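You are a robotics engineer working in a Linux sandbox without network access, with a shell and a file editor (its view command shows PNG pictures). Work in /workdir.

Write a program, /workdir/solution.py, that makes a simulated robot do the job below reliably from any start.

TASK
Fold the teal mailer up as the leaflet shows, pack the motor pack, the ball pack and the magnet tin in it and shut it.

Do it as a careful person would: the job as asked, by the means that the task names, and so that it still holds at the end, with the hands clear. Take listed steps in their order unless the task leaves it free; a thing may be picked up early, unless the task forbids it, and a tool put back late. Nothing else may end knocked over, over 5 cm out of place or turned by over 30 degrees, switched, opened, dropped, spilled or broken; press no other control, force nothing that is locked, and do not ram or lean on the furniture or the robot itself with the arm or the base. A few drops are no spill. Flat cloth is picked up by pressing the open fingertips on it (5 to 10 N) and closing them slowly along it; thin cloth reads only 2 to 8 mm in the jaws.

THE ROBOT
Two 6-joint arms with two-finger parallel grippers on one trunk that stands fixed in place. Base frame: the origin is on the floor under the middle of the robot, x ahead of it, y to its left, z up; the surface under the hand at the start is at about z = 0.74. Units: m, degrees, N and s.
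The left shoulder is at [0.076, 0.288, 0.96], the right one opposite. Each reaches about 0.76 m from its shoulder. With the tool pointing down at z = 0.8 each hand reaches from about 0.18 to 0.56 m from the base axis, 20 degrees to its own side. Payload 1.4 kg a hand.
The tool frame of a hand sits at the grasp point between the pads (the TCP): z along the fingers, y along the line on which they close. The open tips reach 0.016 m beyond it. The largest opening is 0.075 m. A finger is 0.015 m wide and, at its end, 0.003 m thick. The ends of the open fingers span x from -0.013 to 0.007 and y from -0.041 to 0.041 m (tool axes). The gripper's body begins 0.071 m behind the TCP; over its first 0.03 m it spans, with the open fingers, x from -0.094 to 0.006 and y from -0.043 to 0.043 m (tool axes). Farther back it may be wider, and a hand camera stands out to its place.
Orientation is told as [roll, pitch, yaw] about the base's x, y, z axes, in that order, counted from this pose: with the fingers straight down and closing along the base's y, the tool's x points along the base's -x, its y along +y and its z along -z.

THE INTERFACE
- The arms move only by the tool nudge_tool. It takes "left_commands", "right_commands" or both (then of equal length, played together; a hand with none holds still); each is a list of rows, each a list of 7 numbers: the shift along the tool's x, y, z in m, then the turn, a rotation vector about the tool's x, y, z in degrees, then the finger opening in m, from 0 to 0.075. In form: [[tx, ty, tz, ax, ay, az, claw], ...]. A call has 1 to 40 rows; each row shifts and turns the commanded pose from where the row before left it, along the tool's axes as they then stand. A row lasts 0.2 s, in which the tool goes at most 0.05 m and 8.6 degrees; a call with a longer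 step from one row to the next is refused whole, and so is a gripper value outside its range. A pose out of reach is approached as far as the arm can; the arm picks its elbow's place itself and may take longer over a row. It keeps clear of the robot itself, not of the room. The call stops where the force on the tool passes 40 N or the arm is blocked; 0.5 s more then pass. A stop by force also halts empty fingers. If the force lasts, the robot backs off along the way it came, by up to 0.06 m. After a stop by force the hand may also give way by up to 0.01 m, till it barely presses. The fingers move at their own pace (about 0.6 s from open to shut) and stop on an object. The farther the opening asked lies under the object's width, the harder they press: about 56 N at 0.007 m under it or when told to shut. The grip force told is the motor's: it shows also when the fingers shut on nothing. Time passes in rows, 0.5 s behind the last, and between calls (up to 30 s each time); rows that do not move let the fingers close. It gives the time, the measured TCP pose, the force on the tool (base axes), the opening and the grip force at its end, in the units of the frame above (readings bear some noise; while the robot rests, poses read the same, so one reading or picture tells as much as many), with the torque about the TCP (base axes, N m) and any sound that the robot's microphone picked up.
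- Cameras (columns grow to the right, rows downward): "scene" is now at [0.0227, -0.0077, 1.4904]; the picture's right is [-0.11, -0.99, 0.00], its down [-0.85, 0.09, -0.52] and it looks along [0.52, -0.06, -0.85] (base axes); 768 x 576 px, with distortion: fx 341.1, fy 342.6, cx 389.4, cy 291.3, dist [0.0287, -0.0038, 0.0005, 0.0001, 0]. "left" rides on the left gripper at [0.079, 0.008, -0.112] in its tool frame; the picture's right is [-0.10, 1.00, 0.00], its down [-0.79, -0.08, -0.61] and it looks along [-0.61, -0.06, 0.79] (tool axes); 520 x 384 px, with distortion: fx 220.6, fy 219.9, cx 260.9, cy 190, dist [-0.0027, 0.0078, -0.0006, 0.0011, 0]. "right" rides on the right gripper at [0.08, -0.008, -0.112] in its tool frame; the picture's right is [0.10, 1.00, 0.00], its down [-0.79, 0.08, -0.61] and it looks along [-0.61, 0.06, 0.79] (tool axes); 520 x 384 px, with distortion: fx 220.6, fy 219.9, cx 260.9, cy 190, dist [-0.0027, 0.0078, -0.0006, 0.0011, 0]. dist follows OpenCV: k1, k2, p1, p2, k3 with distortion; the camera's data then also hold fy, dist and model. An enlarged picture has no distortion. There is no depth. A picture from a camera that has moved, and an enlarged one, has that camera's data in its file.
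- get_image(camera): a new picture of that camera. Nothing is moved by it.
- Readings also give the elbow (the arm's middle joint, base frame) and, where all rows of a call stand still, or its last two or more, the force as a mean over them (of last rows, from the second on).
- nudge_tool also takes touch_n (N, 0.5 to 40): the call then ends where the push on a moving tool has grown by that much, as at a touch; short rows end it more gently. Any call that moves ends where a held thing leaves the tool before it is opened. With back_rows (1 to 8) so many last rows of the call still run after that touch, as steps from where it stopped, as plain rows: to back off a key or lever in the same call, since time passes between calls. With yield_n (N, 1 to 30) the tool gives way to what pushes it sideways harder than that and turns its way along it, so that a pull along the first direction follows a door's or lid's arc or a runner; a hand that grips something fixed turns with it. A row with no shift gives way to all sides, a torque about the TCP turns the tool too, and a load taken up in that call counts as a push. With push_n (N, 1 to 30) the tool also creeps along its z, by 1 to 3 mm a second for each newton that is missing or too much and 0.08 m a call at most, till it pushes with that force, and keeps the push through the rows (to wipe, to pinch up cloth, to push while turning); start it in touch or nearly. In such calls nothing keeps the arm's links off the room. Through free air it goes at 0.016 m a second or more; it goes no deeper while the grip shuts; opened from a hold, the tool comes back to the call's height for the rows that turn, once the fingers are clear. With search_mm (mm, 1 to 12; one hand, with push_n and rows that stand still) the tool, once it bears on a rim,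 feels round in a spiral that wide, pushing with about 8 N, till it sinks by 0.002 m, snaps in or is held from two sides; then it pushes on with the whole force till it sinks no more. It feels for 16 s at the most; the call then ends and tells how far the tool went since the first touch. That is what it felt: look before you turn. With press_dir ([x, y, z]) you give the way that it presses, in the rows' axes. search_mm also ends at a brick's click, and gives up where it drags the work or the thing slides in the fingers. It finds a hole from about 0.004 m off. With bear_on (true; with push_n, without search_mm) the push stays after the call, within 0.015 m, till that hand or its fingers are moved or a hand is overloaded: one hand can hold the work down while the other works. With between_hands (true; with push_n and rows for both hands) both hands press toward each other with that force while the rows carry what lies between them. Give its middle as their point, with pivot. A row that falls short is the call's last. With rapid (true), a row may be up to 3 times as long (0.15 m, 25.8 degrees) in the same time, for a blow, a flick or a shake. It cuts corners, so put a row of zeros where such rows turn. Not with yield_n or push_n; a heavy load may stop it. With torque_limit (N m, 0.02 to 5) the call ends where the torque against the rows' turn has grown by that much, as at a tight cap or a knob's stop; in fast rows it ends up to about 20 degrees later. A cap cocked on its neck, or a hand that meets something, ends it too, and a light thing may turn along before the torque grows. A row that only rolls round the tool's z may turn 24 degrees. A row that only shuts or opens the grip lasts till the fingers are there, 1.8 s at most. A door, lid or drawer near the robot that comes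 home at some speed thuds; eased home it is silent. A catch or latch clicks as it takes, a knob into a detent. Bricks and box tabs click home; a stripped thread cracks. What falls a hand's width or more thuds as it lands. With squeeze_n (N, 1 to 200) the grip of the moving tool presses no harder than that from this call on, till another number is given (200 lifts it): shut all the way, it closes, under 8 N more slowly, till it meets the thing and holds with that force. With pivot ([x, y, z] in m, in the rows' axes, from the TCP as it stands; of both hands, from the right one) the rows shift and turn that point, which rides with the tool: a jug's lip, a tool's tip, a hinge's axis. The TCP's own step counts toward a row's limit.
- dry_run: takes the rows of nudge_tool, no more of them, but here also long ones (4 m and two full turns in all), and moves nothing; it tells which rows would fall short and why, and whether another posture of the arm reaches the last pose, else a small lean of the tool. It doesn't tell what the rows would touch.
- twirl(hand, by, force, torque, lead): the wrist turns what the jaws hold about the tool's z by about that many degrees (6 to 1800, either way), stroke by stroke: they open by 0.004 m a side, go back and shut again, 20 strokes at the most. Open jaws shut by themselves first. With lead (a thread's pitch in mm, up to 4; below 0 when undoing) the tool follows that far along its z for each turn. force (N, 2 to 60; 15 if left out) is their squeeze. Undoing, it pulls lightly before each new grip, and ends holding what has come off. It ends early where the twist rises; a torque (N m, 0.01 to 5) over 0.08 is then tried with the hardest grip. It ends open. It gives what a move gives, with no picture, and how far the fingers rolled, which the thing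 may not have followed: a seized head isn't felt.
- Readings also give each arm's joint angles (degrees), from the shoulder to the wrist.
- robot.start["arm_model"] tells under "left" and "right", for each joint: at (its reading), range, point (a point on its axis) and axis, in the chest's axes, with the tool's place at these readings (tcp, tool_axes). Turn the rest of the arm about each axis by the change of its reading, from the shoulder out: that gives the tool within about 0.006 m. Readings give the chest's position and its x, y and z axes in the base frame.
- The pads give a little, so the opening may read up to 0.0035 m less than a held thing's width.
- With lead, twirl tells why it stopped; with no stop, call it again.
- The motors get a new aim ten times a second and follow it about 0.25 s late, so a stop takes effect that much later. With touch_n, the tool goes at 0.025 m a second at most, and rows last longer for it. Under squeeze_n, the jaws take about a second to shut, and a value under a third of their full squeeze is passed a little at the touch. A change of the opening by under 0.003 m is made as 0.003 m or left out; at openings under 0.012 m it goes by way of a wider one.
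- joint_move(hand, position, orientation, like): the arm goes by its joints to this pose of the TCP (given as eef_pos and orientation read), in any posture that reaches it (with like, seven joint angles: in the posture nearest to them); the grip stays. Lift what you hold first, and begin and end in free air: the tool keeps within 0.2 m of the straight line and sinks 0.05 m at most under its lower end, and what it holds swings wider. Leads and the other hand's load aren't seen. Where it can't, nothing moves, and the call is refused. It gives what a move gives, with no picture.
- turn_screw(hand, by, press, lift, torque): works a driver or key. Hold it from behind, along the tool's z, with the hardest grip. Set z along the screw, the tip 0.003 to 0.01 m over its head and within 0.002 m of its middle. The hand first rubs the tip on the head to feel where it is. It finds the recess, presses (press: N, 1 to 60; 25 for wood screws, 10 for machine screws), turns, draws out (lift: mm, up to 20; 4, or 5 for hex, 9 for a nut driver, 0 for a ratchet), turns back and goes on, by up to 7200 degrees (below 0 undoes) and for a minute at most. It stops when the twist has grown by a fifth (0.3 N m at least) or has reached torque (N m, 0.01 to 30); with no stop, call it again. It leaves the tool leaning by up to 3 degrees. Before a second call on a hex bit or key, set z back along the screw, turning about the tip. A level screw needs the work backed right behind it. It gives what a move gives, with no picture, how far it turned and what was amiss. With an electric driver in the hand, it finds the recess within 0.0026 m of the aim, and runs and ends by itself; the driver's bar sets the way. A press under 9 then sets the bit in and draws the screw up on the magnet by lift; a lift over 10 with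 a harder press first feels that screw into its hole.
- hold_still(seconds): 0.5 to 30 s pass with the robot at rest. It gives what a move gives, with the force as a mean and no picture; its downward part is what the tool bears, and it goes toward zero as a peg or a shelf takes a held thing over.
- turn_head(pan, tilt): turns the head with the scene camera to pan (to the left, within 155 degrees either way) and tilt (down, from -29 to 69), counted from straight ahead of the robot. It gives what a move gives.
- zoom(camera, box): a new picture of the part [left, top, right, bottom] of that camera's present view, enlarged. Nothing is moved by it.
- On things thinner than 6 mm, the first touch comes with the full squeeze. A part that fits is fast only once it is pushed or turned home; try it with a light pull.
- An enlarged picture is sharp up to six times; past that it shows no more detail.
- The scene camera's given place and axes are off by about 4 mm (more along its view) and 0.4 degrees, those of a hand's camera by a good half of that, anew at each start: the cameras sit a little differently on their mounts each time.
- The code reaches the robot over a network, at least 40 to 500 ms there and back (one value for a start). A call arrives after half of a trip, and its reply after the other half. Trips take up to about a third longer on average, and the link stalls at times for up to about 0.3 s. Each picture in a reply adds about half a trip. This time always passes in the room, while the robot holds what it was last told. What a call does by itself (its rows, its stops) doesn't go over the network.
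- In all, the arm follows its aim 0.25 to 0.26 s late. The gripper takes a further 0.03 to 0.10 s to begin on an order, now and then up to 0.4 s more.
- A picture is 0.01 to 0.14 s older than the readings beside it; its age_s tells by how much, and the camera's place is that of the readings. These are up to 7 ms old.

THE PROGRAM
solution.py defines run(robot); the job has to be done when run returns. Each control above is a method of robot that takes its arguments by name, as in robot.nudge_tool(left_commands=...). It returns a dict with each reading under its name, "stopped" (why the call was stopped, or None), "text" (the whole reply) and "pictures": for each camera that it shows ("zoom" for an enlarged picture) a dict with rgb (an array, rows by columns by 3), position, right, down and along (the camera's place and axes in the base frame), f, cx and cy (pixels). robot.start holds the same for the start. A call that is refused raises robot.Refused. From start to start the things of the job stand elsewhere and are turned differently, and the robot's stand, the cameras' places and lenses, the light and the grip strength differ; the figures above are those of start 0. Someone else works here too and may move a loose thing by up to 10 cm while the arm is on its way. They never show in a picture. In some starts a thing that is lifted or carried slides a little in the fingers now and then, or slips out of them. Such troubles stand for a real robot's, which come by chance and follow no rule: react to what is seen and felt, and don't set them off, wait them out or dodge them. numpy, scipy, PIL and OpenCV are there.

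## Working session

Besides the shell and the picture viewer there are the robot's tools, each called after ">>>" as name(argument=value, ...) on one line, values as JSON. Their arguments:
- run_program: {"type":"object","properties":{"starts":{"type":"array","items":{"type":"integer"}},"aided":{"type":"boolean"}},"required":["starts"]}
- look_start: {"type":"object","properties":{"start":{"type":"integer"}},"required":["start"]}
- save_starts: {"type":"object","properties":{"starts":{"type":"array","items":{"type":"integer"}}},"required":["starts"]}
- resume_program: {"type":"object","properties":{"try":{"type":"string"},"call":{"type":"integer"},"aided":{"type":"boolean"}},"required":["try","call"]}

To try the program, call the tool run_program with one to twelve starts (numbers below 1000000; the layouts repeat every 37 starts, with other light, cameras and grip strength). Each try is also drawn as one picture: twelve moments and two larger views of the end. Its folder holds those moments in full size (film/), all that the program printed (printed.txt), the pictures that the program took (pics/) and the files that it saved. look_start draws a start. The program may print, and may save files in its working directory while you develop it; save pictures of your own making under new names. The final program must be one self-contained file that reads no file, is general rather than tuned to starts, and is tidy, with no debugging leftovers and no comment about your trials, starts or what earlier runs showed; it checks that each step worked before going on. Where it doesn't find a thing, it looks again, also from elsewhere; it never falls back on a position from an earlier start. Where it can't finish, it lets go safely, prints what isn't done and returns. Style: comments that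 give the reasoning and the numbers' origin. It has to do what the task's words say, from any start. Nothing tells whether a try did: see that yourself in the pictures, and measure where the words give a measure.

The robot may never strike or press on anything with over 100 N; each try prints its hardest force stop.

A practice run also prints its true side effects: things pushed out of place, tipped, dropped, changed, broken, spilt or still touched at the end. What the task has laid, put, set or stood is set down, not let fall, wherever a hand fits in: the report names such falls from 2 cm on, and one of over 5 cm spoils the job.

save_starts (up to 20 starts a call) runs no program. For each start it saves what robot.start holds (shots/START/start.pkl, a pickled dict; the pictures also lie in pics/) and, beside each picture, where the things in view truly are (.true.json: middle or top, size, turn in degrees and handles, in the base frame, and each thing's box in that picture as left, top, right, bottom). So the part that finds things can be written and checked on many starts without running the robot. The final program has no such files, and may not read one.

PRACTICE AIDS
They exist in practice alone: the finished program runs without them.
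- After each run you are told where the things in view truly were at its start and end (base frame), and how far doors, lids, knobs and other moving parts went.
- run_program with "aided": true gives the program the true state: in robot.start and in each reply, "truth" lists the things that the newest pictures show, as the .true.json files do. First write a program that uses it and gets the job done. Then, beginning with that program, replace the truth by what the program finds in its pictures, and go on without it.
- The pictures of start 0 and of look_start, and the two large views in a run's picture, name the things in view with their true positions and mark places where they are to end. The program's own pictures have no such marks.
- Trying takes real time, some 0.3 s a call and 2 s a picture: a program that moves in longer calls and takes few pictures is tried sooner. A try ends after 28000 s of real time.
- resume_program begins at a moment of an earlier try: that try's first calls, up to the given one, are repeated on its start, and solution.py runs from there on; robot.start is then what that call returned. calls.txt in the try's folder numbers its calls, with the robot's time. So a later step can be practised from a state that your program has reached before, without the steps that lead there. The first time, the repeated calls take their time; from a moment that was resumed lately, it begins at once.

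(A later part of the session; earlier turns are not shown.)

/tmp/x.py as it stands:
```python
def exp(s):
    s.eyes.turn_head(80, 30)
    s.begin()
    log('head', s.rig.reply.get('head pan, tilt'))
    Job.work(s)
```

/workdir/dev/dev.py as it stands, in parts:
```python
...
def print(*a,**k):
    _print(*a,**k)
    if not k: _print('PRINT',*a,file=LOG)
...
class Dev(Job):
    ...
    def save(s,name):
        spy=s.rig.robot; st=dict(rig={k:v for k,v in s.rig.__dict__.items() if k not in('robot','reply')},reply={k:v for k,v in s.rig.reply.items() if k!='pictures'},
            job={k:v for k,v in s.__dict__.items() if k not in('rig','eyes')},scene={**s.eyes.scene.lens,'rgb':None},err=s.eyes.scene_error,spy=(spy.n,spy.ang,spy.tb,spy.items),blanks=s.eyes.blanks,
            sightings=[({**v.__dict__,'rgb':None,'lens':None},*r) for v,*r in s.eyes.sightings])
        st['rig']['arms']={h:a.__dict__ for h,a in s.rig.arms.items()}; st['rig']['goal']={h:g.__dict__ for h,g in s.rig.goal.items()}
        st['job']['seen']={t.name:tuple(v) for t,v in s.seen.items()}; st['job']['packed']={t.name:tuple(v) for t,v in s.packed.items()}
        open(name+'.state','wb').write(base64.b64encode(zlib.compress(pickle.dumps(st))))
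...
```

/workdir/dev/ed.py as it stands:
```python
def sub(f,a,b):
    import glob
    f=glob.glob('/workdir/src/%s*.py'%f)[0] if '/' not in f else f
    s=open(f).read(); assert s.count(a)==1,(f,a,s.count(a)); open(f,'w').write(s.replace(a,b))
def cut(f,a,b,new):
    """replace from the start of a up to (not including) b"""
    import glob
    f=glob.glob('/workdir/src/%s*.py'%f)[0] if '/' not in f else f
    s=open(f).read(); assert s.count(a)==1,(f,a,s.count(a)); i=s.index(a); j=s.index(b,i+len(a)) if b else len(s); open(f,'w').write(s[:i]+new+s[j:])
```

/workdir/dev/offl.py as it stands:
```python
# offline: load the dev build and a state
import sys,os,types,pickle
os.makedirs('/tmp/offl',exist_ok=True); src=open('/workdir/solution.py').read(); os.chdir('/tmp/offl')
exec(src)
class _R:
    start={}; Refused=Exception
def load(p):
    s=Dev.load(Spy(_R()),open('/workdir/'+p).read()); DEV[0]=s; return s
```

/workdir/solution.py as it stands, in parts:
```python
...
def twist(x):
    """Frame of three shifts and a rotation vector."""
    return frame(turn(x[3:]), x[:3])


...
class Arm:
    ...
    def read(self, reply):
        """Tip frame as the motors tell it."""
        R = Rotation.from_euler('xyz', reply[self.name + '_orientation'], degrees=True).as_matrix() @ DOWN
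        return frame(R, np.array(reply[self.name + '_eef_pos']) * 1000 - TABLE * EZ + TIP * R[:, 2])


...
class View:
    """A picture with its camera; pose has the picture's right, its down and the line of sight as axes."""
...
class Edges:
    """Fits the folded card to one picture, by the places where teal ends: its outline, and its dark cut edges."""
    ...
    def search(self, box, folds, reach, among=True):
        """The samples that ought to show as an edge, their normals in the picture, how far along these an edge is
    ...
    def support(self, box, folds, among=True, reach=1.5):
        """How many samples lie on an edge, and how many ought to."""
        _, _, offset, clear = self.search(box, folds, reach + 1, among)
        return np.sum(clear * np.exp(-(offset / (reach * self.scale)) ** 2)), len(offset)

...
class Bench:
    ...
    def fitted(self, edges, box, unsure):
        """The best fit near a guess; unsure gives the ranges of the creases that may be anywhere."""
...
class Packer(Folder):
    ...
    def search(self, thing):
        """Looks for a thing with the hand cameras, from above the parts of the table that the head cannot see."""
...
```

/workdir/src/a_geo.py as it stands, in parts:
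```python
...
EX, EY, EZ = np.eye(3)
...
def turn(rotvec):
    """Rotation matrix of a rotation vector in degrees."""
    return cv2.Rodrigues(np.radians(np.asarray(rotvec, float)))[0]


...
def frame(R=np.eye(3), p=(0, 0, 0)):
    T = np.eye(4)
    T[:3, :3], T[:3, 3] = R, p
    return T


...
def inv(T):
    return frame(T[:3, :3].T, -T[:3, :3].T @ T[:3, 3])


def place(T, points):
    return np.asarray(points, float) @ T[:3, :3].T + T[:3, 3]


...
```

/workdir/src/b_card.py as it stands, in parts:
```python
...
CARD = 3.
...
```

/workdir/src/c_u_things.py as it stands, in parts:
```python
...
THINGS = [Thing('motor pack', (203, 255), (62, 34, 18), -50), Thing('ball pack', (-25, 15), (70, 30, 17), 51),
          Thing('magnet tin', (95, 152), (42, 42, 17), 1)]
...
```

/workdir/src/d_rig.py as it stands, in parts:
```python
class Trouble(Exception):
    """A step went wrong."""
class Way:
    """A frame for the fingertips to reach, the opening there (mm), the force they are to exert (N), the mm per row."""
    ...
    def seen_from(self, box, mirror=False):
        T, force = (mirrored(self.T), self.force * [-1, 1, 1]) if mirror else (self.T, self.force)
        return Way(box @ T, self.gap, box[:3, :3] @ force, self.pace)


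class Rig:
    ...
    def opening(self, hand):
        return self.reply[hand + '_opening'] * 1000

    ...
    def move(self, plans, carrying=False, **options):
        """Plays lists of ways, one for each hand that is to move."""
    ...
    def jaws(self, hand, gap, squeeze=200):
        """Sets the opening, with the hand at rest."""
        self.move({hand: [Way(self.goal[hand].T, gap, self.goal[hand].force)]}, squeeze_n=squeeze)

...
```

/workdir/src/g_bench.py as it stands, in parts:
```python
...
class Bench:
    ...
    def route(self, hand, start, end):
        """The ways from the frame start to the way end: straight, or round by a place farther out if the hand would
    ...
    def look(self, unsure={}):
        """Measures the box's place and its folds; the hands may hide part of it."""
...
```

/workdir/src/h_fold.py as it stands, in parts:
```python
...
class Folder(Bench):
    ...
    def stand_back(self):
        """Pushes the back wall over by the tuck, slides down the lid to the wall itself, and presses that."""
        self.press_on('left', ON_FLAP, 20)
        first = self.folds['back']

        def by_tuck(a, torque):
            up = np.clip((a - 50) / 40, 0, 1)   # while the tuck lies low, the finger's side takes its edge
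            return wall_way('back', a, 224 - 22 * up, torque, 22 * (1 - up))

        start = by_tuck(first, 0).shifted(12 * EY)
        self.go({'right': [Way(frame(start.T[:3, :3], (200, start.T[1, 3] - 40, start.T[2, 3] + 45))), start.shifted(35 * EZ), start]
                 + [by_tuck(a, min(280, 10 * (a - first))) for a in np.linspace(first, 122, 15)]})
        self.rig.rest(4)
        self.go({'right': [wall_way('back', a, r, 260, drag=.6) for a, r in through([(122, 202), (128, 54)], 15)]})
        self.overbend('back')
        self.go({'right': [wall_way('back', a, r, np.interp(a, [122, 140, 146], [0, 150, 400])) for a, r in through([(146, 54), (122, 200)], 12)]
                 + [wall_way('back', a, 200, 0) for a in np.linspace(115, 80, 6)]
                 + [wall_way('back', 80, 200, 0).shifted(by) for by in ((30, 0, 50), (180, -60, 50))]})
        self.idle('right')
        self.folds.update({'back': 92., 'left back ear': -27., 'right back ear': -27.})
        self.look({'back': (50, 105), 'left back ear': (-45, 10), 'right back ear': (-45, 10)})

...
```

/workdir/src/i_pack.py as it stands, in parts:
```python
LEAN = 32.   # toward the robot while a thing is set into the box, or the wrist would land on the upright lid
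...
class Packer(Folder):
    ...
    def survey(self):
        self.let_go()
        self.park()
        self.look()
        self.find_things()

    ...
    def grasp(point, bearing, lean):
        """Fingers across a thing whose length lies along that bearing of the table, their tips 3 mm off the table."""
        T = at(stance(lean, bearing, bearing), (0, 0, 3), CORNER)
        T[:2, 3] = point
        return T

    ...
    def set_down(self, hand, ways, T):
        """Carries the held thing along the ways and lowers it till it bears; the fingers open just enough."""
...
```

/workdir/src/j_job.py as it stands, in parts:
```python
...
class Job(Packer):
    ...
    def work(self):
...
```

View /tmp/c.png

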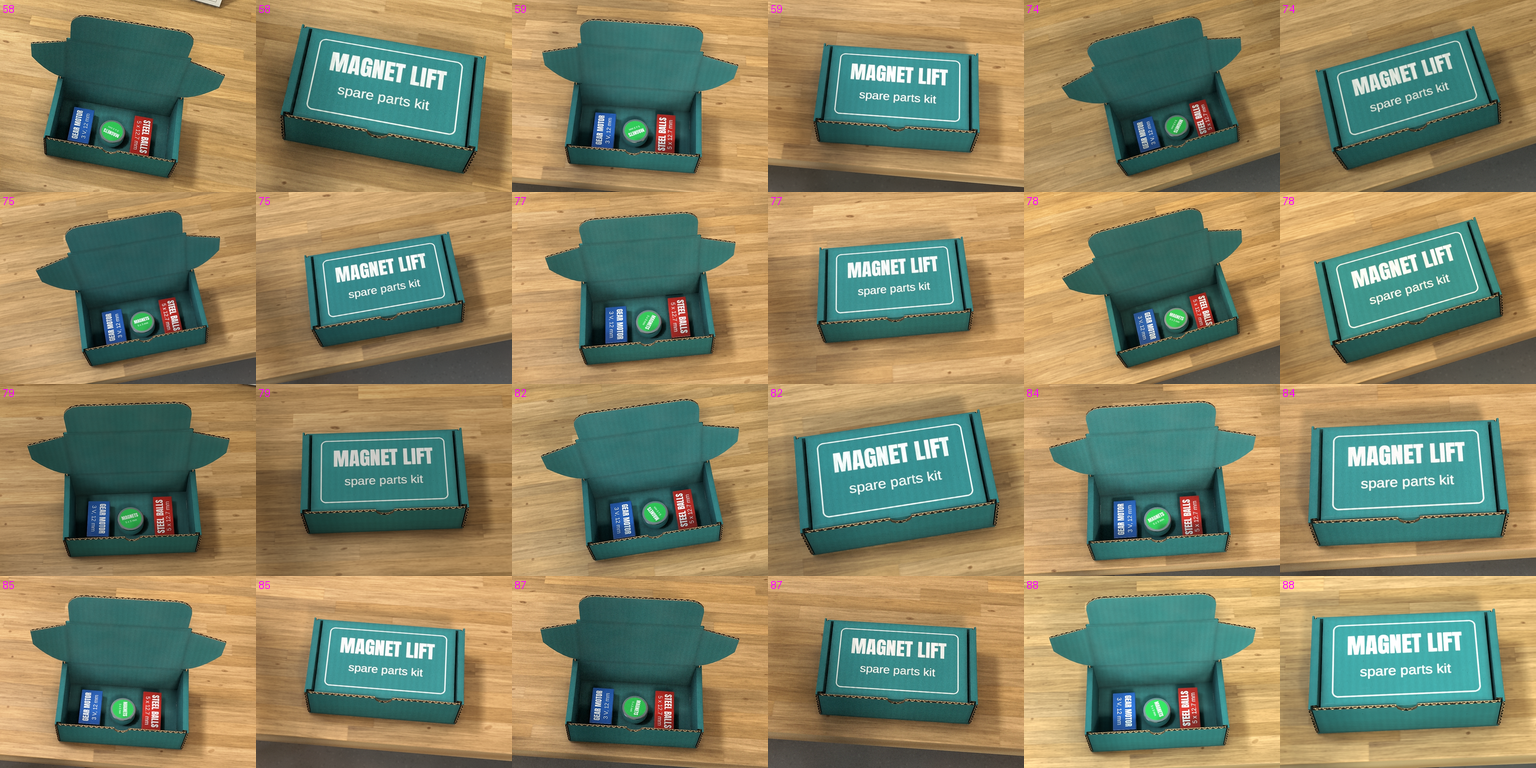

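```bash
cd /workdir; python3 - <<'EOF'
from PIL import Image
fs=['runs/086_start78/pics/%s_zoom.png'%n for n in ('107','121','132','146')]
m=Image.new('RGB',(1280,960))
for i,f in enumerate(fs): m.paste(Image.open(f).convert('RGB').resize((640,480)),(640*(i%2),480*(i//2)))
m.save('/tmp/c.png')
EOF
for f in runs/08[25]_start*/log.txt; do grep -A12 "STEP stand the back" $f | grep "~" | head -1 | cut -c1-130; done
```

```text
  ~393/456 #100 box [367.7 -1.7 -3.5] true-est [5.3 0.7 0.5] tilt 0 F 74 B 91 LBE -21 RBE -22
  ~275/437 #118 box [353.4 -0.4 -4.1] true-est [3.6 3.4 1.1] tilt 0 F 75(68!) B 94 LBE -30 LO -4(-0!) RBE -30 RO -3
  ~389/442 #100 box [366.2 0.2 -3.5] true-est [-0.2 2.8 0.5] tilt 0 F 71 B 92 LBE -26 RBE -27
  ~268/441 #107 box [364.5 -0.3 -2.9] true-est [-6.5 0.3 -0.1] tilt 0 F 75(68!) B 94 LBE -30 LO -4(-0!) RBE -30 RO -3
  ~251/445 #107 box [363.9 -2.6 -1.6] true-est [6.1 -0.4 0.6] tilt 0 F 76(69!) B 93 LFE 3 LBE -29 RFE 3 RBE -30
  ~256/444 #112 box [366.6 0.1 -0.4] true-est [-1.6 0.9 0.4] tilt 0 F 76(68!) B 94 LBE -29 LO -5(-0!) RBE -29 RO -3
  ~265/442 #95 box [364.4 0.6 -1.3] true-est [2.6 2.4 0.3] tilt 0 F 75(70!) B 93 LBE -29 RBE -29
  ~379/444 #99 box [364.8 -4.7 -1.4] true-est [4.2 1.7 0.4] tilt 0 F 72 B 92 LBE -25 RBE -26
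  ~368/445 #113 box [348.3 1.2 -1.1] true-est [4.7 1.8 0.1] tilt 0 F 68 B 93 LID 3 LBE -30 RBE -31
  ~383/438 #87 box [351.4 2.1 -2.4] true-est [5.6 -1.1 -0.6] tilt 0 F 70 B 93 LBE -28 RBE -28
  ~314/431 #130 box [362.7 5.5 -3.5] true-est [-3.7 -2.5 -0.5] tilt 0 F 74(67!) B 94 LID 3 LBE -34 RBE -34
  ~396/444 #121 box [368.3 -4.2 -1.4] true-est [-2.3 -1.8 -0.6] tilt 0 F 71 B 93 LBE -26 RBE -26
  ~380/454 #111 box [354.4 -0.7 -0.4] true-est [-6.4 0.7 -0.6] tilt 0 F 72 B 92 LBE -24 LO -3 RBE -25
  ~404/515 #111 box [330.2 4.2 -3.2] true-est [-2.2 -6.2 -1.8] tilt 0 F 74 B 90 LBE -19 RBE -20
  ~282/421 #139 box [338. 0.9 0.5] true-est [-1. -1.9 -0.5] tilt 0 F 74(66!) B 93 LID 4 LBE -38(-33!) RBE -38
  ~373/490 #119 box [344.5 0.6 -0.7] true-est [-1.5 -3.6 -1.3] tilt 0 F 72 B 92 LBE -25 RBE -26
```

View /tmp/c.png

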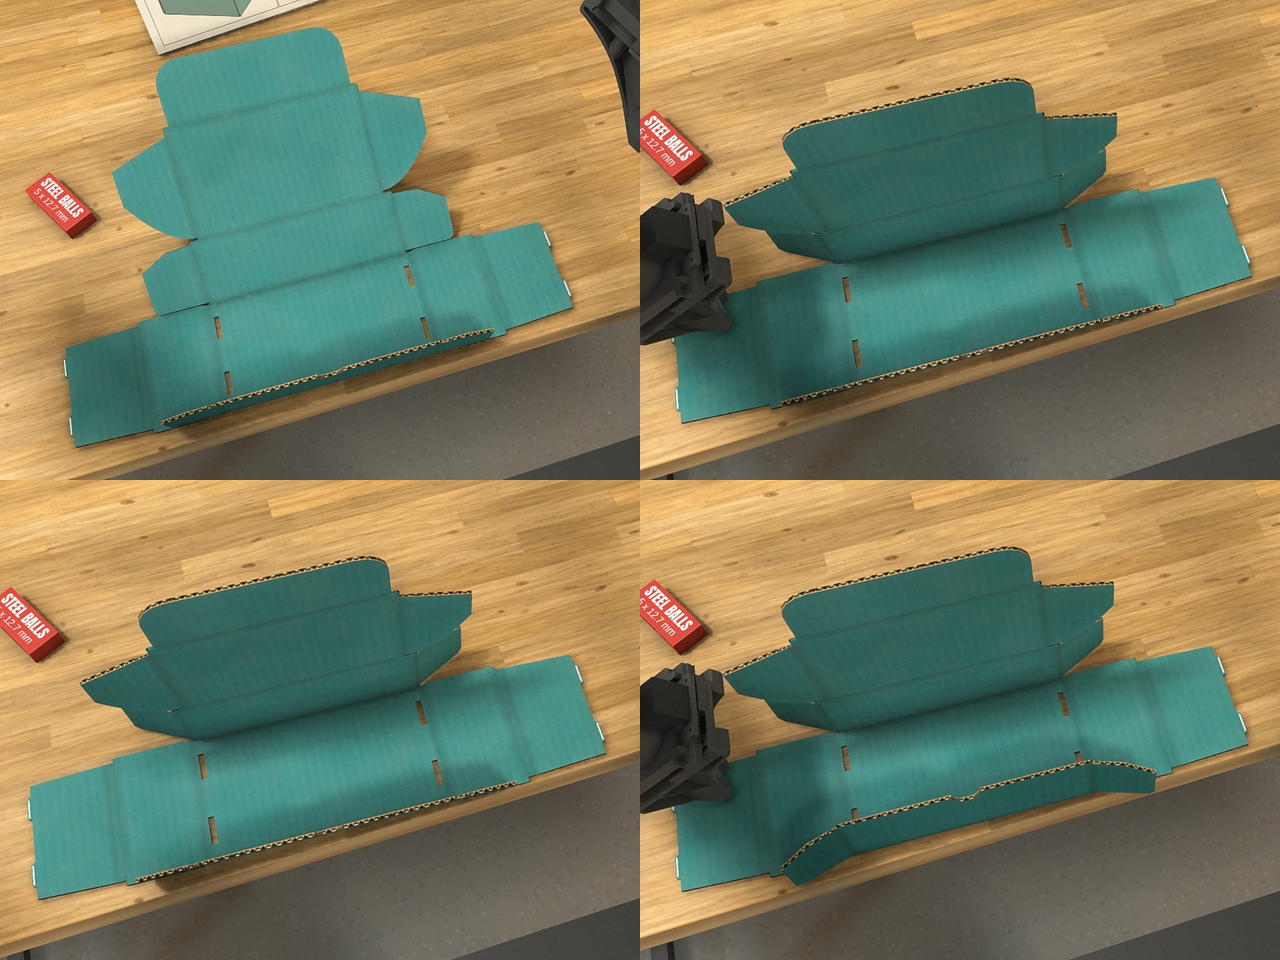

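```bash
cd /workdir; cp solution.py old/final_086.py; ./mk; cat > /tmp/a.py <<'EOF'
exec(open('/workdir/dev/offl.py').read())
import json,glob
from PIL import Image
for d in sorted(glob.glob('/workdir/runs/08[25]_start*')):
    L=open(d+'/log.txt').read()
    n0=int(re.search(r'STEP stand the back wall up #(\d+)',L)[1]); line=re.search(r'STEP stand the back wall up.*?\n  (~[^\n]*)',L,re.S)[1]
    n1=int(re.search(r'#(\d+)',line)[1])
    calls=[l.split()[3] for l in open(d+'/calls.txt') if l.split()[0].isdigit()]
    k=sum(c in('zoom','get_image') for c in calls[:n1])
    f=[f for f in sorted(glob.glob(d+'/pics/*.png')) if not os.path.basename(f).startswith('000')][k-1]
    s=load(d[9:]+'/s%03d.state'%n0)
    v=View({**json.load(open(f[:-3]+'json')),'rgb':np.array(Image.open(f).convert('RGB'))}); v.pose=v.told@twist(s.eyes.scene_error)
    e=Edges(v); s.folds.update({'back': 92., 'left back ear': -27., 'right back ear': -27.}); out=[]
    base={'back': (50, 105), 'left back ear': (-45, 10), 'right back ear': (-45, 10)}; f0=s.folds['front']
    for un,f1 in ((base,f0),({**base,'front':(55,90)},f0),(base,f0-6),({**base,'front':(55,90)},f0-6)):
        s.folds['front']=f1
        sc,box,folds=s.fitted(e,s.box,un); out.append('%d/%d F%.0f'%(*e.support(box,folds),folds['front']))
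    print(d[-7:],'F0 %.0f'%f0,out,re.search(r' F \S+',line)[0],flush=True)
EOF
time python3 /tmp/a.py
```

```text
start37 F0 75 ['393/456 F74', '393/456 F74', '393/456 F74', '393/456 F74']  F 74
start40 F0 74 ['275/437 F75', '370/434 F68', '373/434 F68', '373/434 F68']  F 75(68!)
start41 F0 75 ['389/442 F71', '389/442 F71', '389/442 F71', '389/442 F71']  F 71
start46 F0 75 ['268/441 F75', '360/434 F68', '363/434 F68', '363/434 F68']  F 75(68!)
start48 F0 75 ['251/445 F76', '300/434 F68', '248/450 F69', '312/432 F68']  F 76(69!)
start49 F0 75 ['256/444 F76', '355/435 F68', '267/448 F70', '354/435 F68']  F 76(68!)
start50 F0 75 ['265/442 F75', '284/442 F68', '269/443 F71', '284/442 F68']  F 75(70!)
start51 F0 75 ['379/444 F72', '379/444 F72', '379/444 F72', '379/444 F72']  F 72
start53 F0 67 ['368/445 F68', '368/445 F68', '368/445 F68', '368/445 F68']  F 68
start54 F0 74 ['383/438 F70', '383/438 F70', '383/438 F70', '383/438 F70']  F 70
start55 F0 74 ['314/431 F74', '314/414 F68', '354/415 F68', '354/415 F68']  F 74(67!)
start57 F0 75 ['396/444 F71', '396/444 F71', '396/444 F71', '396/444 F71']  F 71
start60 F0 74 ['380/454 F72', '380/454 F72', '380/454 F72', '380/454 F72']  F 72
start76 F0 74 ['404/515 F74', '404/515 F74', '401/515 F74', '401/515 F74']  F 74
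start81 F0 75 ['282/421 F74', '284/350 F66', '310/352 F66', '310/352 F66']  F 74(66!)
start89 F0 75 ['373/490 F72', '370/490 F72', '369/490 F72', '369/490 F72']  F 72
real	1m20.241s
user	1m19.990s
sys	0m0.104s
```

```bash
cd /workdir; cat > /tmp/e.py <<'EOF'
exec(open('/workdir/dev/ed.py').read())
sub('h_', "self.look({'back': (50, 105), 'left back ear': (-45, 10), 'right back ear': (-45, 10)})", "self.look({'back': (50, 105), 'front': (55, 105), 'left back ear': (-45, 10), 'right back ear': (-45, 10)})")
EOF
python3 /tmp/e.py; for f in runs/0[6-8]*/log.txt; do grep -A1 "left the tool" $f | grep -B1 "set_down" | tr '\n' ' ' | sed "s/the held thing left.*one//; s|^|$f |" | cut -c1-330 | grep set_down; done
```

```text
runs/076_start39/log.txt    !! 236 stopped in row 12 (left hand):       set_down:1559 #236 | l [281 -15 38] e[0. 0. 0.] f[0 0 0] g3.7 
runs/082_start57/log.txt    !! 45 stopped in row 23 (left hand):       set_down:1623 #45 | l [531 -98 22] e[0. 0. 0.] f[0 0 0] 
```

```bash
cd /workdir; cat > dev/drop.py <<'EOF'
def exp(s):
    """lets the named thing fall at X (box frame) on its way in, as a slip would"""
    orig=s.carry; todo=[1]; cur=[None]; op=s.pick
    def pick(thing,*a): cur[0]=thing; return op(thing,*a)
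    def carry(hand,start,ways,end):
        if not(todo and cur[0].name.startswith(WHAT) and len(ways)==3): return orig(hand,start,ways,end)
        todo.pop(); lifted=frame(p=28*EZ)@start
        T=inv(s.box)@ways[2].T; T[:3,3]=AT; T=s.box@frame(turn(EZ*YAW)@T[:3,:3],T[:3,3])
        s.rig.move({hand:[Way(lifted,pace=8)]+s.route(hand,lifted,ways[0])+[ways[1],Way(T,pace=20)]},carrying=True)
        s.rig.jaws(hand,s.rig.opening(hand)+6); s.rig.jaws(hand,0)
        raise Trouble('slipped (made)')
    s.pick=pick; s.carry=carry
    Job.work(s)
EOF
cat > dev/mkdrop <<'EOF'
#!/bin/bash
# mkdrop state what "x,y,z" yaw [stop]
cd /workdir; { cat dev/drop.py; echo "WHAT='$2'; AT=($3); YAW=$4"; } > /tmp/x.py; ./mk $1 "$5" /tmp/x.py
EOF
chmod +x dev/mkdrop; dev/mkdrop runs/085_start76/s233.state ball 45,-4,85 0; head -3 runs/085_start76/calls.txt; sed -n 233,235p runs/085_start76/calls.txt
```

```text
1 1.8 s turn_head
2 1.9 s get_image
3 3.1 s joint_move
233 545.9 s zoom
234 549.9 s nudge_tool
235 550.0 s get_image
```

>>> resume_program(try="085_start76", call=233, aided=true)

```text
start 76: the program ran to its end; ended at 546 s after 0 calls; force stops 0; side effects: none; picture: runs/087_start76/film.png
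truly, at the start (base frame, m): teal mailer middle [0.329, 0.126, 0.741], turned -77.0 degrees; motor pack middle [0.279, 0.411, 0.749], turned 140.0 degrees; teal mailer inside top [0.333, 0.127, 0.743], turned -77.0 degrees; ball pack middle [0.371, 0.392, 0.748], turned -96.0 degrees; magnet tin middle [0.375, -0.258, 0.748], turned 42.0 degrees; teal mailer right front ear middle [0.273, -0.008, 0.741], turned to -0.0 degrees (shut 90.0, open 0.0); teal mailer front wall middle [0.246, 0.107, 0.741], turned to 0.0 degrees (shut 90.0, open 0.0); teal mailer right outer wall middle [0.358, -0.001, 0.741], turned to -0.0 degrees (shut 90.0, open 0.0); teal mailer right wall top middle [0.366, -0.035, 0.741], turned to 0.0 degrees (shut 90.0, open 0.0); teal mailer left wall top middle [0.293, 0.287, 0.741], turned to 0.0 degrees (shut 90.0, open 0.0); teal mailer right inner wall middle [0.373, -0.068, 0.741], turned to 0.0 degrees (shut 90.0, open 0.0); teal mailer left outer wall middle [0.301, 0.253, 0.741], turned to -0.0 degrees (shut 90.0, open 0.0); teal mailer left inner wall middle [0.285, 0.32, 0.741], turned to 0.0 degrees (shut 90.0, open 0.0); teal mailer left front ear middle [0.221, 0.223, 0.741], turned to -0.0 degrees (shut 90.0, open 0.0); teal mailer left back ear middle [0.385, 0.26, 0.741], turned to 0.0 degrees (shut 90.0, open 0.0); teal mailer right back ear middle [0.437, 0.029, 0.741], turned to 0.0 degrees (shut 90.0, open 0.0)
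truly, at the end (base frame, m): teal mailer middle [0.382, -0.007, 0.741], turned -92.0 degrees; motor pack middle [0.385, 0.043, 0.752], turned 178.0 degrees; teal mailer inside top [0.386, -0.007, 0.743], turned -92.0 degrees; ball pack middle [0.371, 0.392, 0.748], turned -96.0 degrees; magnet tin middle [0.366, -0.387, 0.748], turned 56.0 degrees; teal mailer right lid wing middle [0.434, -0.119, 0.857], turned to 0.1 degrees (shut 90.0, open 0.0); teal mailer left lid wing middle [0.44, 0.102, 0.857], turned to 0.1 degrees (shut 90.0, open 0.0); teal mailer right wall top middle [0.38, -0.102, 0.805], turned to 81.0 degrees (shut 90.0, open 0.0); teal mailer left wall top middle [0.385, 0.088, 0.805], turned to 81.0 degrees (shut 90.0, open 0.0); teal mailer right front ear middle [0.349, -0.101, 0.772], turned to 89.5 degrees (shut 90.0, open 0.0); teal mailer right outer wall middle [0.379, -0.105, 0.773], turned to 89.6 degrees (shut 90.0, open 0.0); teal mailer left front ear middle [0.354, 0.089, 0.772], turned to 89.5 degrees (shut 90.0, open 0.0); teal mailer right inner wall middle [0.38, -0.098, 0.775], turned to 98.2 degrees (shut 90.0, open 0.0); teal mailer left outer wall middle [0.385, 0.091, 0.773], turned to 89.6 degrees (shut 90.0, open 0.0); teal mailer left inner wall middle [0.385, 0.084, 0.775], turned to 98.3 degrees (shut 90.0, open 0.0); teal mailer right back ear middle [0.41, -0.103, 0.772], turned to 89.5 degrees (shut 90.0, open 0.0)
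truly, parts that move: teal mailer right front ear turns from 90 (shut) to 0 (open) degrees: -0 at the start, -43.2 to 147.1 on the way, 89.5 at the end; teal mailer front wall turns from 90 (shut) to 0 (open) degrees: 0 at the start, 0 to 152.1 on the way, 89.3 at the end; teal mailer right outer wall turns from 90 (shut) to 0 (open) degrees: -0 at the start, -0.1 to 90.2 on the way, 89.6 at the end; teal mailer right wall top turns from 90 (shut) to 0 (open) degrees: 0 at the start, -0.4 to 99.2 on the way, 81 at the end; teal mailer left wall top turns from 90 (shut) to 0 (open) degrees: 0 at the start, -0.7 to 98.8 on the way, 81 at the end; teal mailer right inner wall turns from 90 (shut) to 0 (open) degrees: 0 at the start, 0 to 108 on the way, 98.2 at the end; teal mailer left outer wall turns from 90 (shut) to 0 (open) degrees: -0 at the start, -0.3 to 90 on the way, 89.6 at the end; teal mailer left inner wall turns from 90 (shut) to 0 (open) degrees: 0 at the start, 0 to 111.2 on the way, 98.3 at the end
 ~~~~~~^^^^^^^^^^^^^^^^^^^^^^^
  File "solution.py", line 1894, in save
    open(name+'.state','wb').write(base64.b64encode(zlib.compress(pickle.dumps(st))))
                                                                  ~~~~~~~~~~~~^^^^
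AttributeError: Can't get local object 'exp.<locals>.pick'
```

```bash
cd /workdir; sed -i 's/orig=s.carry; todo=\[1\]; cur=\[None\]; op=s.pick/orig=s.carry; todo=[1]; cur=[None]; op=s.pick/; s/    s.pick=pick; s.carry=carry/    Dev.pick=staticmethod(pick); Dev.carry=staticmethod(carry)/' dev/drop.py; dev/mkdrop runs/085_start76/s233.state ball 45,-4,85 0
```

```text
(no output)
```

>>> resume_program(try="085_start76", call=233, aided=true)

```text
start 76: the program ran to its end; ended at 744 s after 82 calls; force stops 0; side effects: kit balls was dropped, not set down; ball pack was let fall 6 cm into its place; picture: runs/088_start76/film.png
truly, at the start (base frame, m): teal mailer middle [0.329, 0.126, 0.741], turned -77.0 degrees; motor pack middle [0.279, 0.411, 0.749], turned 140.0 degrees; teal mailer inside top [0.333, 0.127, 0.743], turned -77.0 degrees; ball pack middle [0.371, 0.392, 0.748], turned -96.0 degrees; magnet tin middle [0.375, -0.258, 0.748], turned 42.0 degrees; teal mailer right front ear middle [0.273, -0.008, 0.741], turned to -0.0 degrees (shut 90.0, open 0.0); teal mailer front wall middle [0.246, 0.107, 0.741], turned to 0.0 degrees (shut 90.0, open 0.0); teal mailer right outer wall middle [0.358, -0.001, 0.741], turned to -0.0 degrees (shut 90.0, open 0.0); teal mailer right wall top middle [0.366, -0.035, 0.741], turned to 0.0 degrees (shut 90.0, open 0.0); teal mailer left wall top middle [0.293, 0.287, 0.741], turned to 0.0 degrees (shut 90.0, open 0.0); teal mailer right inner wall middle [0.373, -0.068, 0.741], turned to 0.0 degrees (shut 90.0, open 0.0); teal mailer left outer wall middle [0.301, 0.253, 0.741], turned to -0.0 degrees (shut 90.0, open 0.0); teal mailer left inner wall middle [0.285, 0.32, 0.741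], turned to 0.0 degrees (shut 90.0, open 0.0); teal mailer left front ear middle [0.221, 0.223, 0.741], turned to -0.0 degrees (shut 90.0, open 0.0); teal mailer left back ear middle [0.385, 0.26, 0.741], turned to 0.0 degrees (shut 90.0, open 0.0); teal mailer right back ear middle [0.437, 0.029, 0.741], turned to 0.0 degrees (shut 90.0, open 0.0)
truly, at the end (base frame, m): teal mailer middle [0.382, -0.007, 0.741], turned -92.0 degrees; ball pack middle [0.375, -0.053, 0.751], turned 179.0 degrees; teal mailer right wall top middle [0.379, -0.102, 0.805], turned to 81.3 degrees (shut 90.0, open 0.0); teal mailer left wall top middle [0.385, 0.088, 0.805], turned to 81.1 degrees (shut 90.0, open 0.0); teal mailer right outer wall middle [0.379, -0.106, 0.773], turned to 89.6 degrees (shut 90.0, open 0.0); teal mailer right front ear middle [0.348, -0.101, 0.772], turned to 89.5 degrees (shut 90.0, open 0.0); teal mailer right inner wall middle [0.379, -0.098, 0.775], turned to 98.0 degrees (shut 90.0, open 0.0); teal mailer left outer wall middle [0.385, 0.091, 0.773], turned to 89.6 degrees (shut 90.0, open 0.0); teal mailer right lid wing middle [0.38, -0.094, 0.779], turned to 91.1 degrees (shut 90.0, open 0.0); teal mailer left inner wall middle [0.385, 0.084, 0.775], turned to 98.1 degrees (shut 90.0, open 0.0); teal mailer left front ear middle [0.355, 0.089, 0.772], turned to 89.5 degrees (shut 90.0, open 0.0); teal mailer left lid wing middle [0.386, 0.08, 0.779], turned to 89.7 degrees (shut 90.0, open 0.0); teal mailer lid middle [0.382, -0.007, 0.802], turned to 91.3 degrees (shut 90.0, open 0.0); teal mailer front wall middle [0.328, -0.005, 0.773], turned to 89.2 degrees (shut 90.0, open 0.0); teal mailer tuck flap middle [0.331, -0.005, 0.772], turned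 to 88.3 degrees (shut 90.0, open 0.0); teal mailer back wall middle [0.435, -0.009, 0.773], turned to 91.2 degrees (shut 90.0, open 0.0)
truly, parts that move: teal mailer right front ear turns from 90 (shut) to 0 (open) degrees: -0 at the start, -0 to 89.5 on the way, 89.5 at the end; teal mailer front wall turns from 90 (shut) to 0 (open) degrees: 0 at the start, 0 to 90 on the way, 89.2 at the end; teal mailer right outer wall turns from 90 (shut) to 0 (open) degrees: -0 at the start, -0 to 89.6 on the way, 89.6 at the end; teal mailer right wall top turns from 90 (shut) to 0 (open) degrees: 0 at the start, 0 to 81.3 on the way, 81.3 at the end; teal mailer left wall top turns from 90 (shut) to 0 (open) degrees: 0 at the start, 0 to 81.1 on the way, 81.1 at the end; teal mailer right inner wall turns from 90 (shut) to 0 (open) degrees: 0 at the start, 0 to 98.2 on the way, 98 at the end; teal mailer left outer wall turns from 90 (shut) to 0 (open) degrees: -0 at the start, -0 to 89.6 on the way, 89.6 at the end; teal mailer left inner wall turns from 90 (shut) to 0 (open) degrees: 0 at the start, 0 to 98.3 on the way, 98.1 at the end
Trying to pack the ball pack: slipped (made)
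DONE
```

```bash
cd /workdir; cat > /tmp/x.py <<'EOF'
def exp(s):
    thing=THINGS[1]; seen=s.packed[thing]; hand='left'
    x,y=place(inv(s.box),(*seen.place,0))[:2]; log('at',x,y,seen)
    def inside(x,y): 
        roll=-8*x/50
        return frame(turn(EY*roll),(x,y,CARD+abs(roll)*.3))@s.grasp((0,0),270,LEAN)
    T=inside(x,max(y,-3)); gap=seen.width+14
    ways=[Way(frame(p=(-170-x,-8,85))@T,gap),Way(frame(p=(-x*.15,-4,80))@T,gap),Way(frame(p=25*EZ)@T,gap,pace=15),Way(T,gap,pace=8)]
    s.rig.move({hand:[w.seen_from(s.box) for w in ways]}); s.rig.jaws(hand,0,25); log('open',s.rig.opening(hand))
    E=inside(51,0)
    gap=s.set_down(hand,[Way(s.box@frame(p=24*EZ)@T,pace=8),Way(s.box@frame(p=24*EZ)@E,pace=8)],s.box@E)
    out=[Way(frame(p=(-51*.05,0,25))@E,gap,pace=10),Way(frame(p=(-51*.15,-10,110))@E,gap)]
    s.rig.move({hand:[w.seen_from(s.box) for w in out]}); s.survey()
    Job.work(s)
EOF
grep "STEP\|things" runs/088_start76/log.txt | cut -c1-220; ls runs/088_start76/*.state; head -3 runs/088_start76/calls.txt;  tail -1 runs/088_start76/calls.txt
```

```text
STEP pack the ball pack #233 t=545
STEP take stock #240 t=563
  things magn [ 379. -381.] 1 m0.5 d[-13.  -6.] packed moto [-50.   3.] -0 m1.9 ball [43.  4.] 1 m4.9
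STEP pack the magnet tin #254 t=573
  things  packed moto [-50.   4.] -0 m2.3 ball [46.  4.] 2 m4.9 magn [-0.  2.] -6 m0.2
STEP fold the right wing in #267 t=598
STEP fold the left wing in #277 t=631
STEP crease the tuck #291 t=667
STEP shut the lid #299 t=694
STEP None #315 t=744
runs/088_start76/s233.state
runs/088_start76/s240.state
runs/088_start76/s254.state
runs/088_start76/s267.state
runs/088_start76/s277.state
runs/088_start76/s291.state
runs/088_start76/s299.state
runs/088_start76/s315.state
1 1.8 s turn_head
2 1.9 s get_image
3 3.1 s joint_move
315 744.0 s zoom
```

```bash
cd /workdir; ./mk runs/088_start76/s254.state 'wing' /tmp/x.py
```

```text
(no output)
```

>>> resume_program(try="088_start76", call=254, aided=true)

```text
start 76: the program ran to its end; ended at 616 s after 24 calls; force stops 0; side effects: kit balls was dropped, not set down; ball pack was let fall 6 cm into its place; picture: runs/089_start76/film.png
truly, at the start (base frame, m): teal mailer middle [0.329, 0.126, 0.741], turned -77.0 degrees; motor pack middle [0.279, 0.411, 0.749], turned 140.0 degrees; teal mailer inside top [0.333, 0.127, 0.743], turned -77.0 degrees; ball pack middle [0.371, 0.392, 0.748], turned -96.0 degrees; magnet tin middle [0.375, -0.258, 0.748], turned 42.0 degrees; teal mailer right front ear middle [0.273, -0.008, 0.741], turned to -0.0 degrees (shut 90.0, open 0.0); teal mailer front wall middle [0.246, 0.107, 0.741], turned to 0.0 degrees (shut 90.0, open 0.0); teal mailer right outer wall middle [0.358, -0.001, 0.741], turned to -0.0 degrees (shut 90.0, open 0.0); teal mailer right wall top middle [0.366, -0.035, 0.741], turned to 0.0 degrees (shut 90.0, open 0.0); teal mailer left wall top middle [0.293, 0.287, 0.741], turned to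 0.0 degrees (shut 90.0, open 0.0); teal mailer right inner wall middle [0.373, -0.068, 0.741], turned to 0.0 degrees (shut 90.0, open 0.0); teal mailer left outer wall middle [0.301, 0.253, 0.741], turned to -0.0 degrees (shut 90.0, open 0.0); teal mailer left inner wall middle [0.285, 0.32, 0.741], turned to 0.0 degrees (shut 90.0, open 0.0); teal mailer left front ear middle [0.221, 0.223, 0.741], turned to -0.0 degrees (shut 90.0, open 0.0); teal mailer left back ear middle [0.385, 0.26, 0.741], turned to 0.0 degrees (shut 90.0, open 0.0); teal mailer right back ear middle [0.437, 0.029, 0.741], turned to 0.0 degrees (shut 90.0, open 0.0)
truly, at the end (base frame, m): teal mailer middle [0.382, -0.007, 0.741], turned -92.0 degrees; motor pack middle [0.385, 0.043, 0.752], turned 178.0 degrees; teal mailer inside top [0.386, -0.007, 0.743], turned -92.0 degrees; ball pack middle [0.372, -0.054, 0.751], turned 179.0 degrees; magnet tin middle [0.384, -0.007, 0.751], turned 17.0 degrees; teal mailer left lid wing middle [0.44, 0.102, 0.857], turned to 0.1 degrees (shut 90.0, open 0.0); teal mailer right lid wing middle [0.434, -0.118, 0.857], turned to 0.1 degrees (shut 90.0, open 0.0); teal mailer left wall top middle [0.385, 0.089, 0.805], turned to 81.0 degrees (shut 90.0, open 0.0); teal mailer right wall top middle [0.38, -0.102, 0.805], turned to 81.0 degrees (shut 90.0, open 0.0); teal mailer left front ear middle [0.354, 0.089, 0.772], turned to 89.5 degrees (shut 90.0, open 0.0); teal mailer right front ear middle [0.349, -0.101, 0.772], turned to 89.5 degrees (shut 90.0, open 0.0); teal mailer left outer wall middle [0.385, 0.092, 0.773], turned to 89.6 degrees (shut 90.0, open 0.0); teal mailer right outer wall middle [0.38, -0.105, 0.773], turned to 89.6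 degrees (shut 90.0, open 0.0); teal mailer left inner wall middle [0.385, 0.085, 0.775], turned to 98.3 degrees (shut 90.0, open 0.0); teal mailer right inner wall middle [0.38, -0.098, 0.775], turned to 98.2 degrees (shut 90.0, open 0.0); shirt basket middle [0.615, -0.455, 0.785], turned 180.0 degrees
truly, parts that move: teal mailer right front ear turns from 90 (shut) to 0 (open) degrees: -0 at the start, -0 to 89.5 on the way, 89.5 at the end; teal mailer front wall turns from 90 (shut) to 0 (open) degrees: 0 at the start, 0 to 89.4 on the way, 89.4 at the end; teal mailer right outer wall turns from 90 (shut) to 0 (open) degrees: -0 at the start, -0 to 89.6 on the way, 89.6 at the end; teal mailer right wall top turns from 90 (shut) to 0 (open) degrees: 0 at the start, 0 to 81 on the way, 81 at the end; teal mailer left wall top turns from 90 (shut) to 0 (open) degrees: 0 at the start, 0 to 81 on the way, 81 at the end; teal mailer right inner wall turns from 90 (shut) to 0 (open) degrees: 0 at the start, 0 to 98.2 on the way, 98.2 at the end; teal mailer left outer wall turns from 90 (shut) to 0 (open) degrees: -0 at the start, -0 to 89.6 on the way, 89.6 at the end; teal mailer left inner wall turns from 90 (shut) to 0 (open) degrees: 0 at the start, 0 to 98.3 on the way, 98.3 at the end
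DONE
```

```bash
cd /workdir; head -20 runs/089_start76/log.txt | cut -c1-200
```

```text
at 43.14665933618694 3.9545076861819553 Seen(place=array([389.4, -42.2]), bearing=np.float64(1.1823073565747009), width=30, misfit=np.float64(4.887027760079832))
     exp:1923 #255 | l [-43 4 12] e[-0.4 0.2 0.8] f[-1 1 -1] g44.4
     exp:1923 #256 | l [-43 5 11] e[-0.2 0.6 0.2] f[0 0 0] g30.2
open 30.200000000000003
     set_down:1644 #257 | l [-49 0 11] e[1.5 -0.2 0.9] f[-1 2 -3] g30.2
     set_down:1651 #258 | l [-49 0 11] e[1. 0. 0.4] f[0 1 -1] g38.0
     exp:1927 #259 | l [-42 -12 122] e[0.4 -2.2 0.1] f[-1 1 -2] g38.0
     survey:1587 #260 | l [380 -86 210] e[0.4 -1.1 0.1] f[0 0 -2] | r [380 -86 210] e[-0.5 0.2 -0.4] f[0 0 1]
  ~271/311 #261 box [385.4 1.2 0.1] true-est [-3.4 -8.2 -2.1] tilt 0 F 88 B 89
  things magn [ 379. -381.] 1 m0.5 d[-13.  -6.] packed moto [-50.   4.] -0 m2.2 ball [47.  4.] 1 m6.6
STEP pack the magnet tin #265 t=594
     go_round:1065 #266 | r [383 -7 67] e[1.4 0.2 0.6] f[-1 1 -2] g68.4
     pick:1634 #268 | r [384 -8 7] e[1.4 -0.5 1.2] f[-2 2 -6] g68.4
     pick:1635 #269 | r [383 -8 7] e[0.5 -0.6 0.4] f[0 0 -2] g40.6
     set_down:1644 #270 | r [0 1 13] e[-1.1 0.7 4.3] f[0 3 -8] g40.6
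     set_down:1651 #271 | r [0 0 10] e[-0.5 -0.3 1.7] f[0 1 -4] g48.4
     pack:1731 #272 | r [-2 -10 119] e[-2.5 -0.3 -0.1] f[0 0 1] g48.4
     survey:1587 #273 | l [379 -85 210] e[0.5 -0.7 0.1] f[0 0 -2] | r [384 -85 209] e[2.7 1.2 -0.8] f[0 0 2]
  ~272/311 #274 box [385.4 1. 0.1] true-est [-3.4 -8. -2.1] tilt 0 F 88 B 89
  things  packed moto [-50.   4.] -0 m2.2 ball [48.  4.] 1 m6.5 magn [0. 1.] 1 m0.3
```

```bash
cd /workdir; cat src/*.py > solution.py; python3 -c "import ast;ast.parse(open('solution.py').read())"; diff solution.py old/final_086.py; sed -n 1054p solution.py; cp solution.py old/final_090.py
```

```text
1376c1376
<         self.look({'back': (50, 105), 'front': (55, 105), 'left back ear': (-45, 10), 'right back ear': (-45, 10)})
---
>         self.look({'back': (50, 105), 'left back ear': (-45, 10), 'right back ear': (-45, 10)})
            return min(clearance(T, self.blocks()) if T is not None else -99 for A, B in zip(frames, frames[1:]) for T in self.rig.passing(hand, A, B))
```

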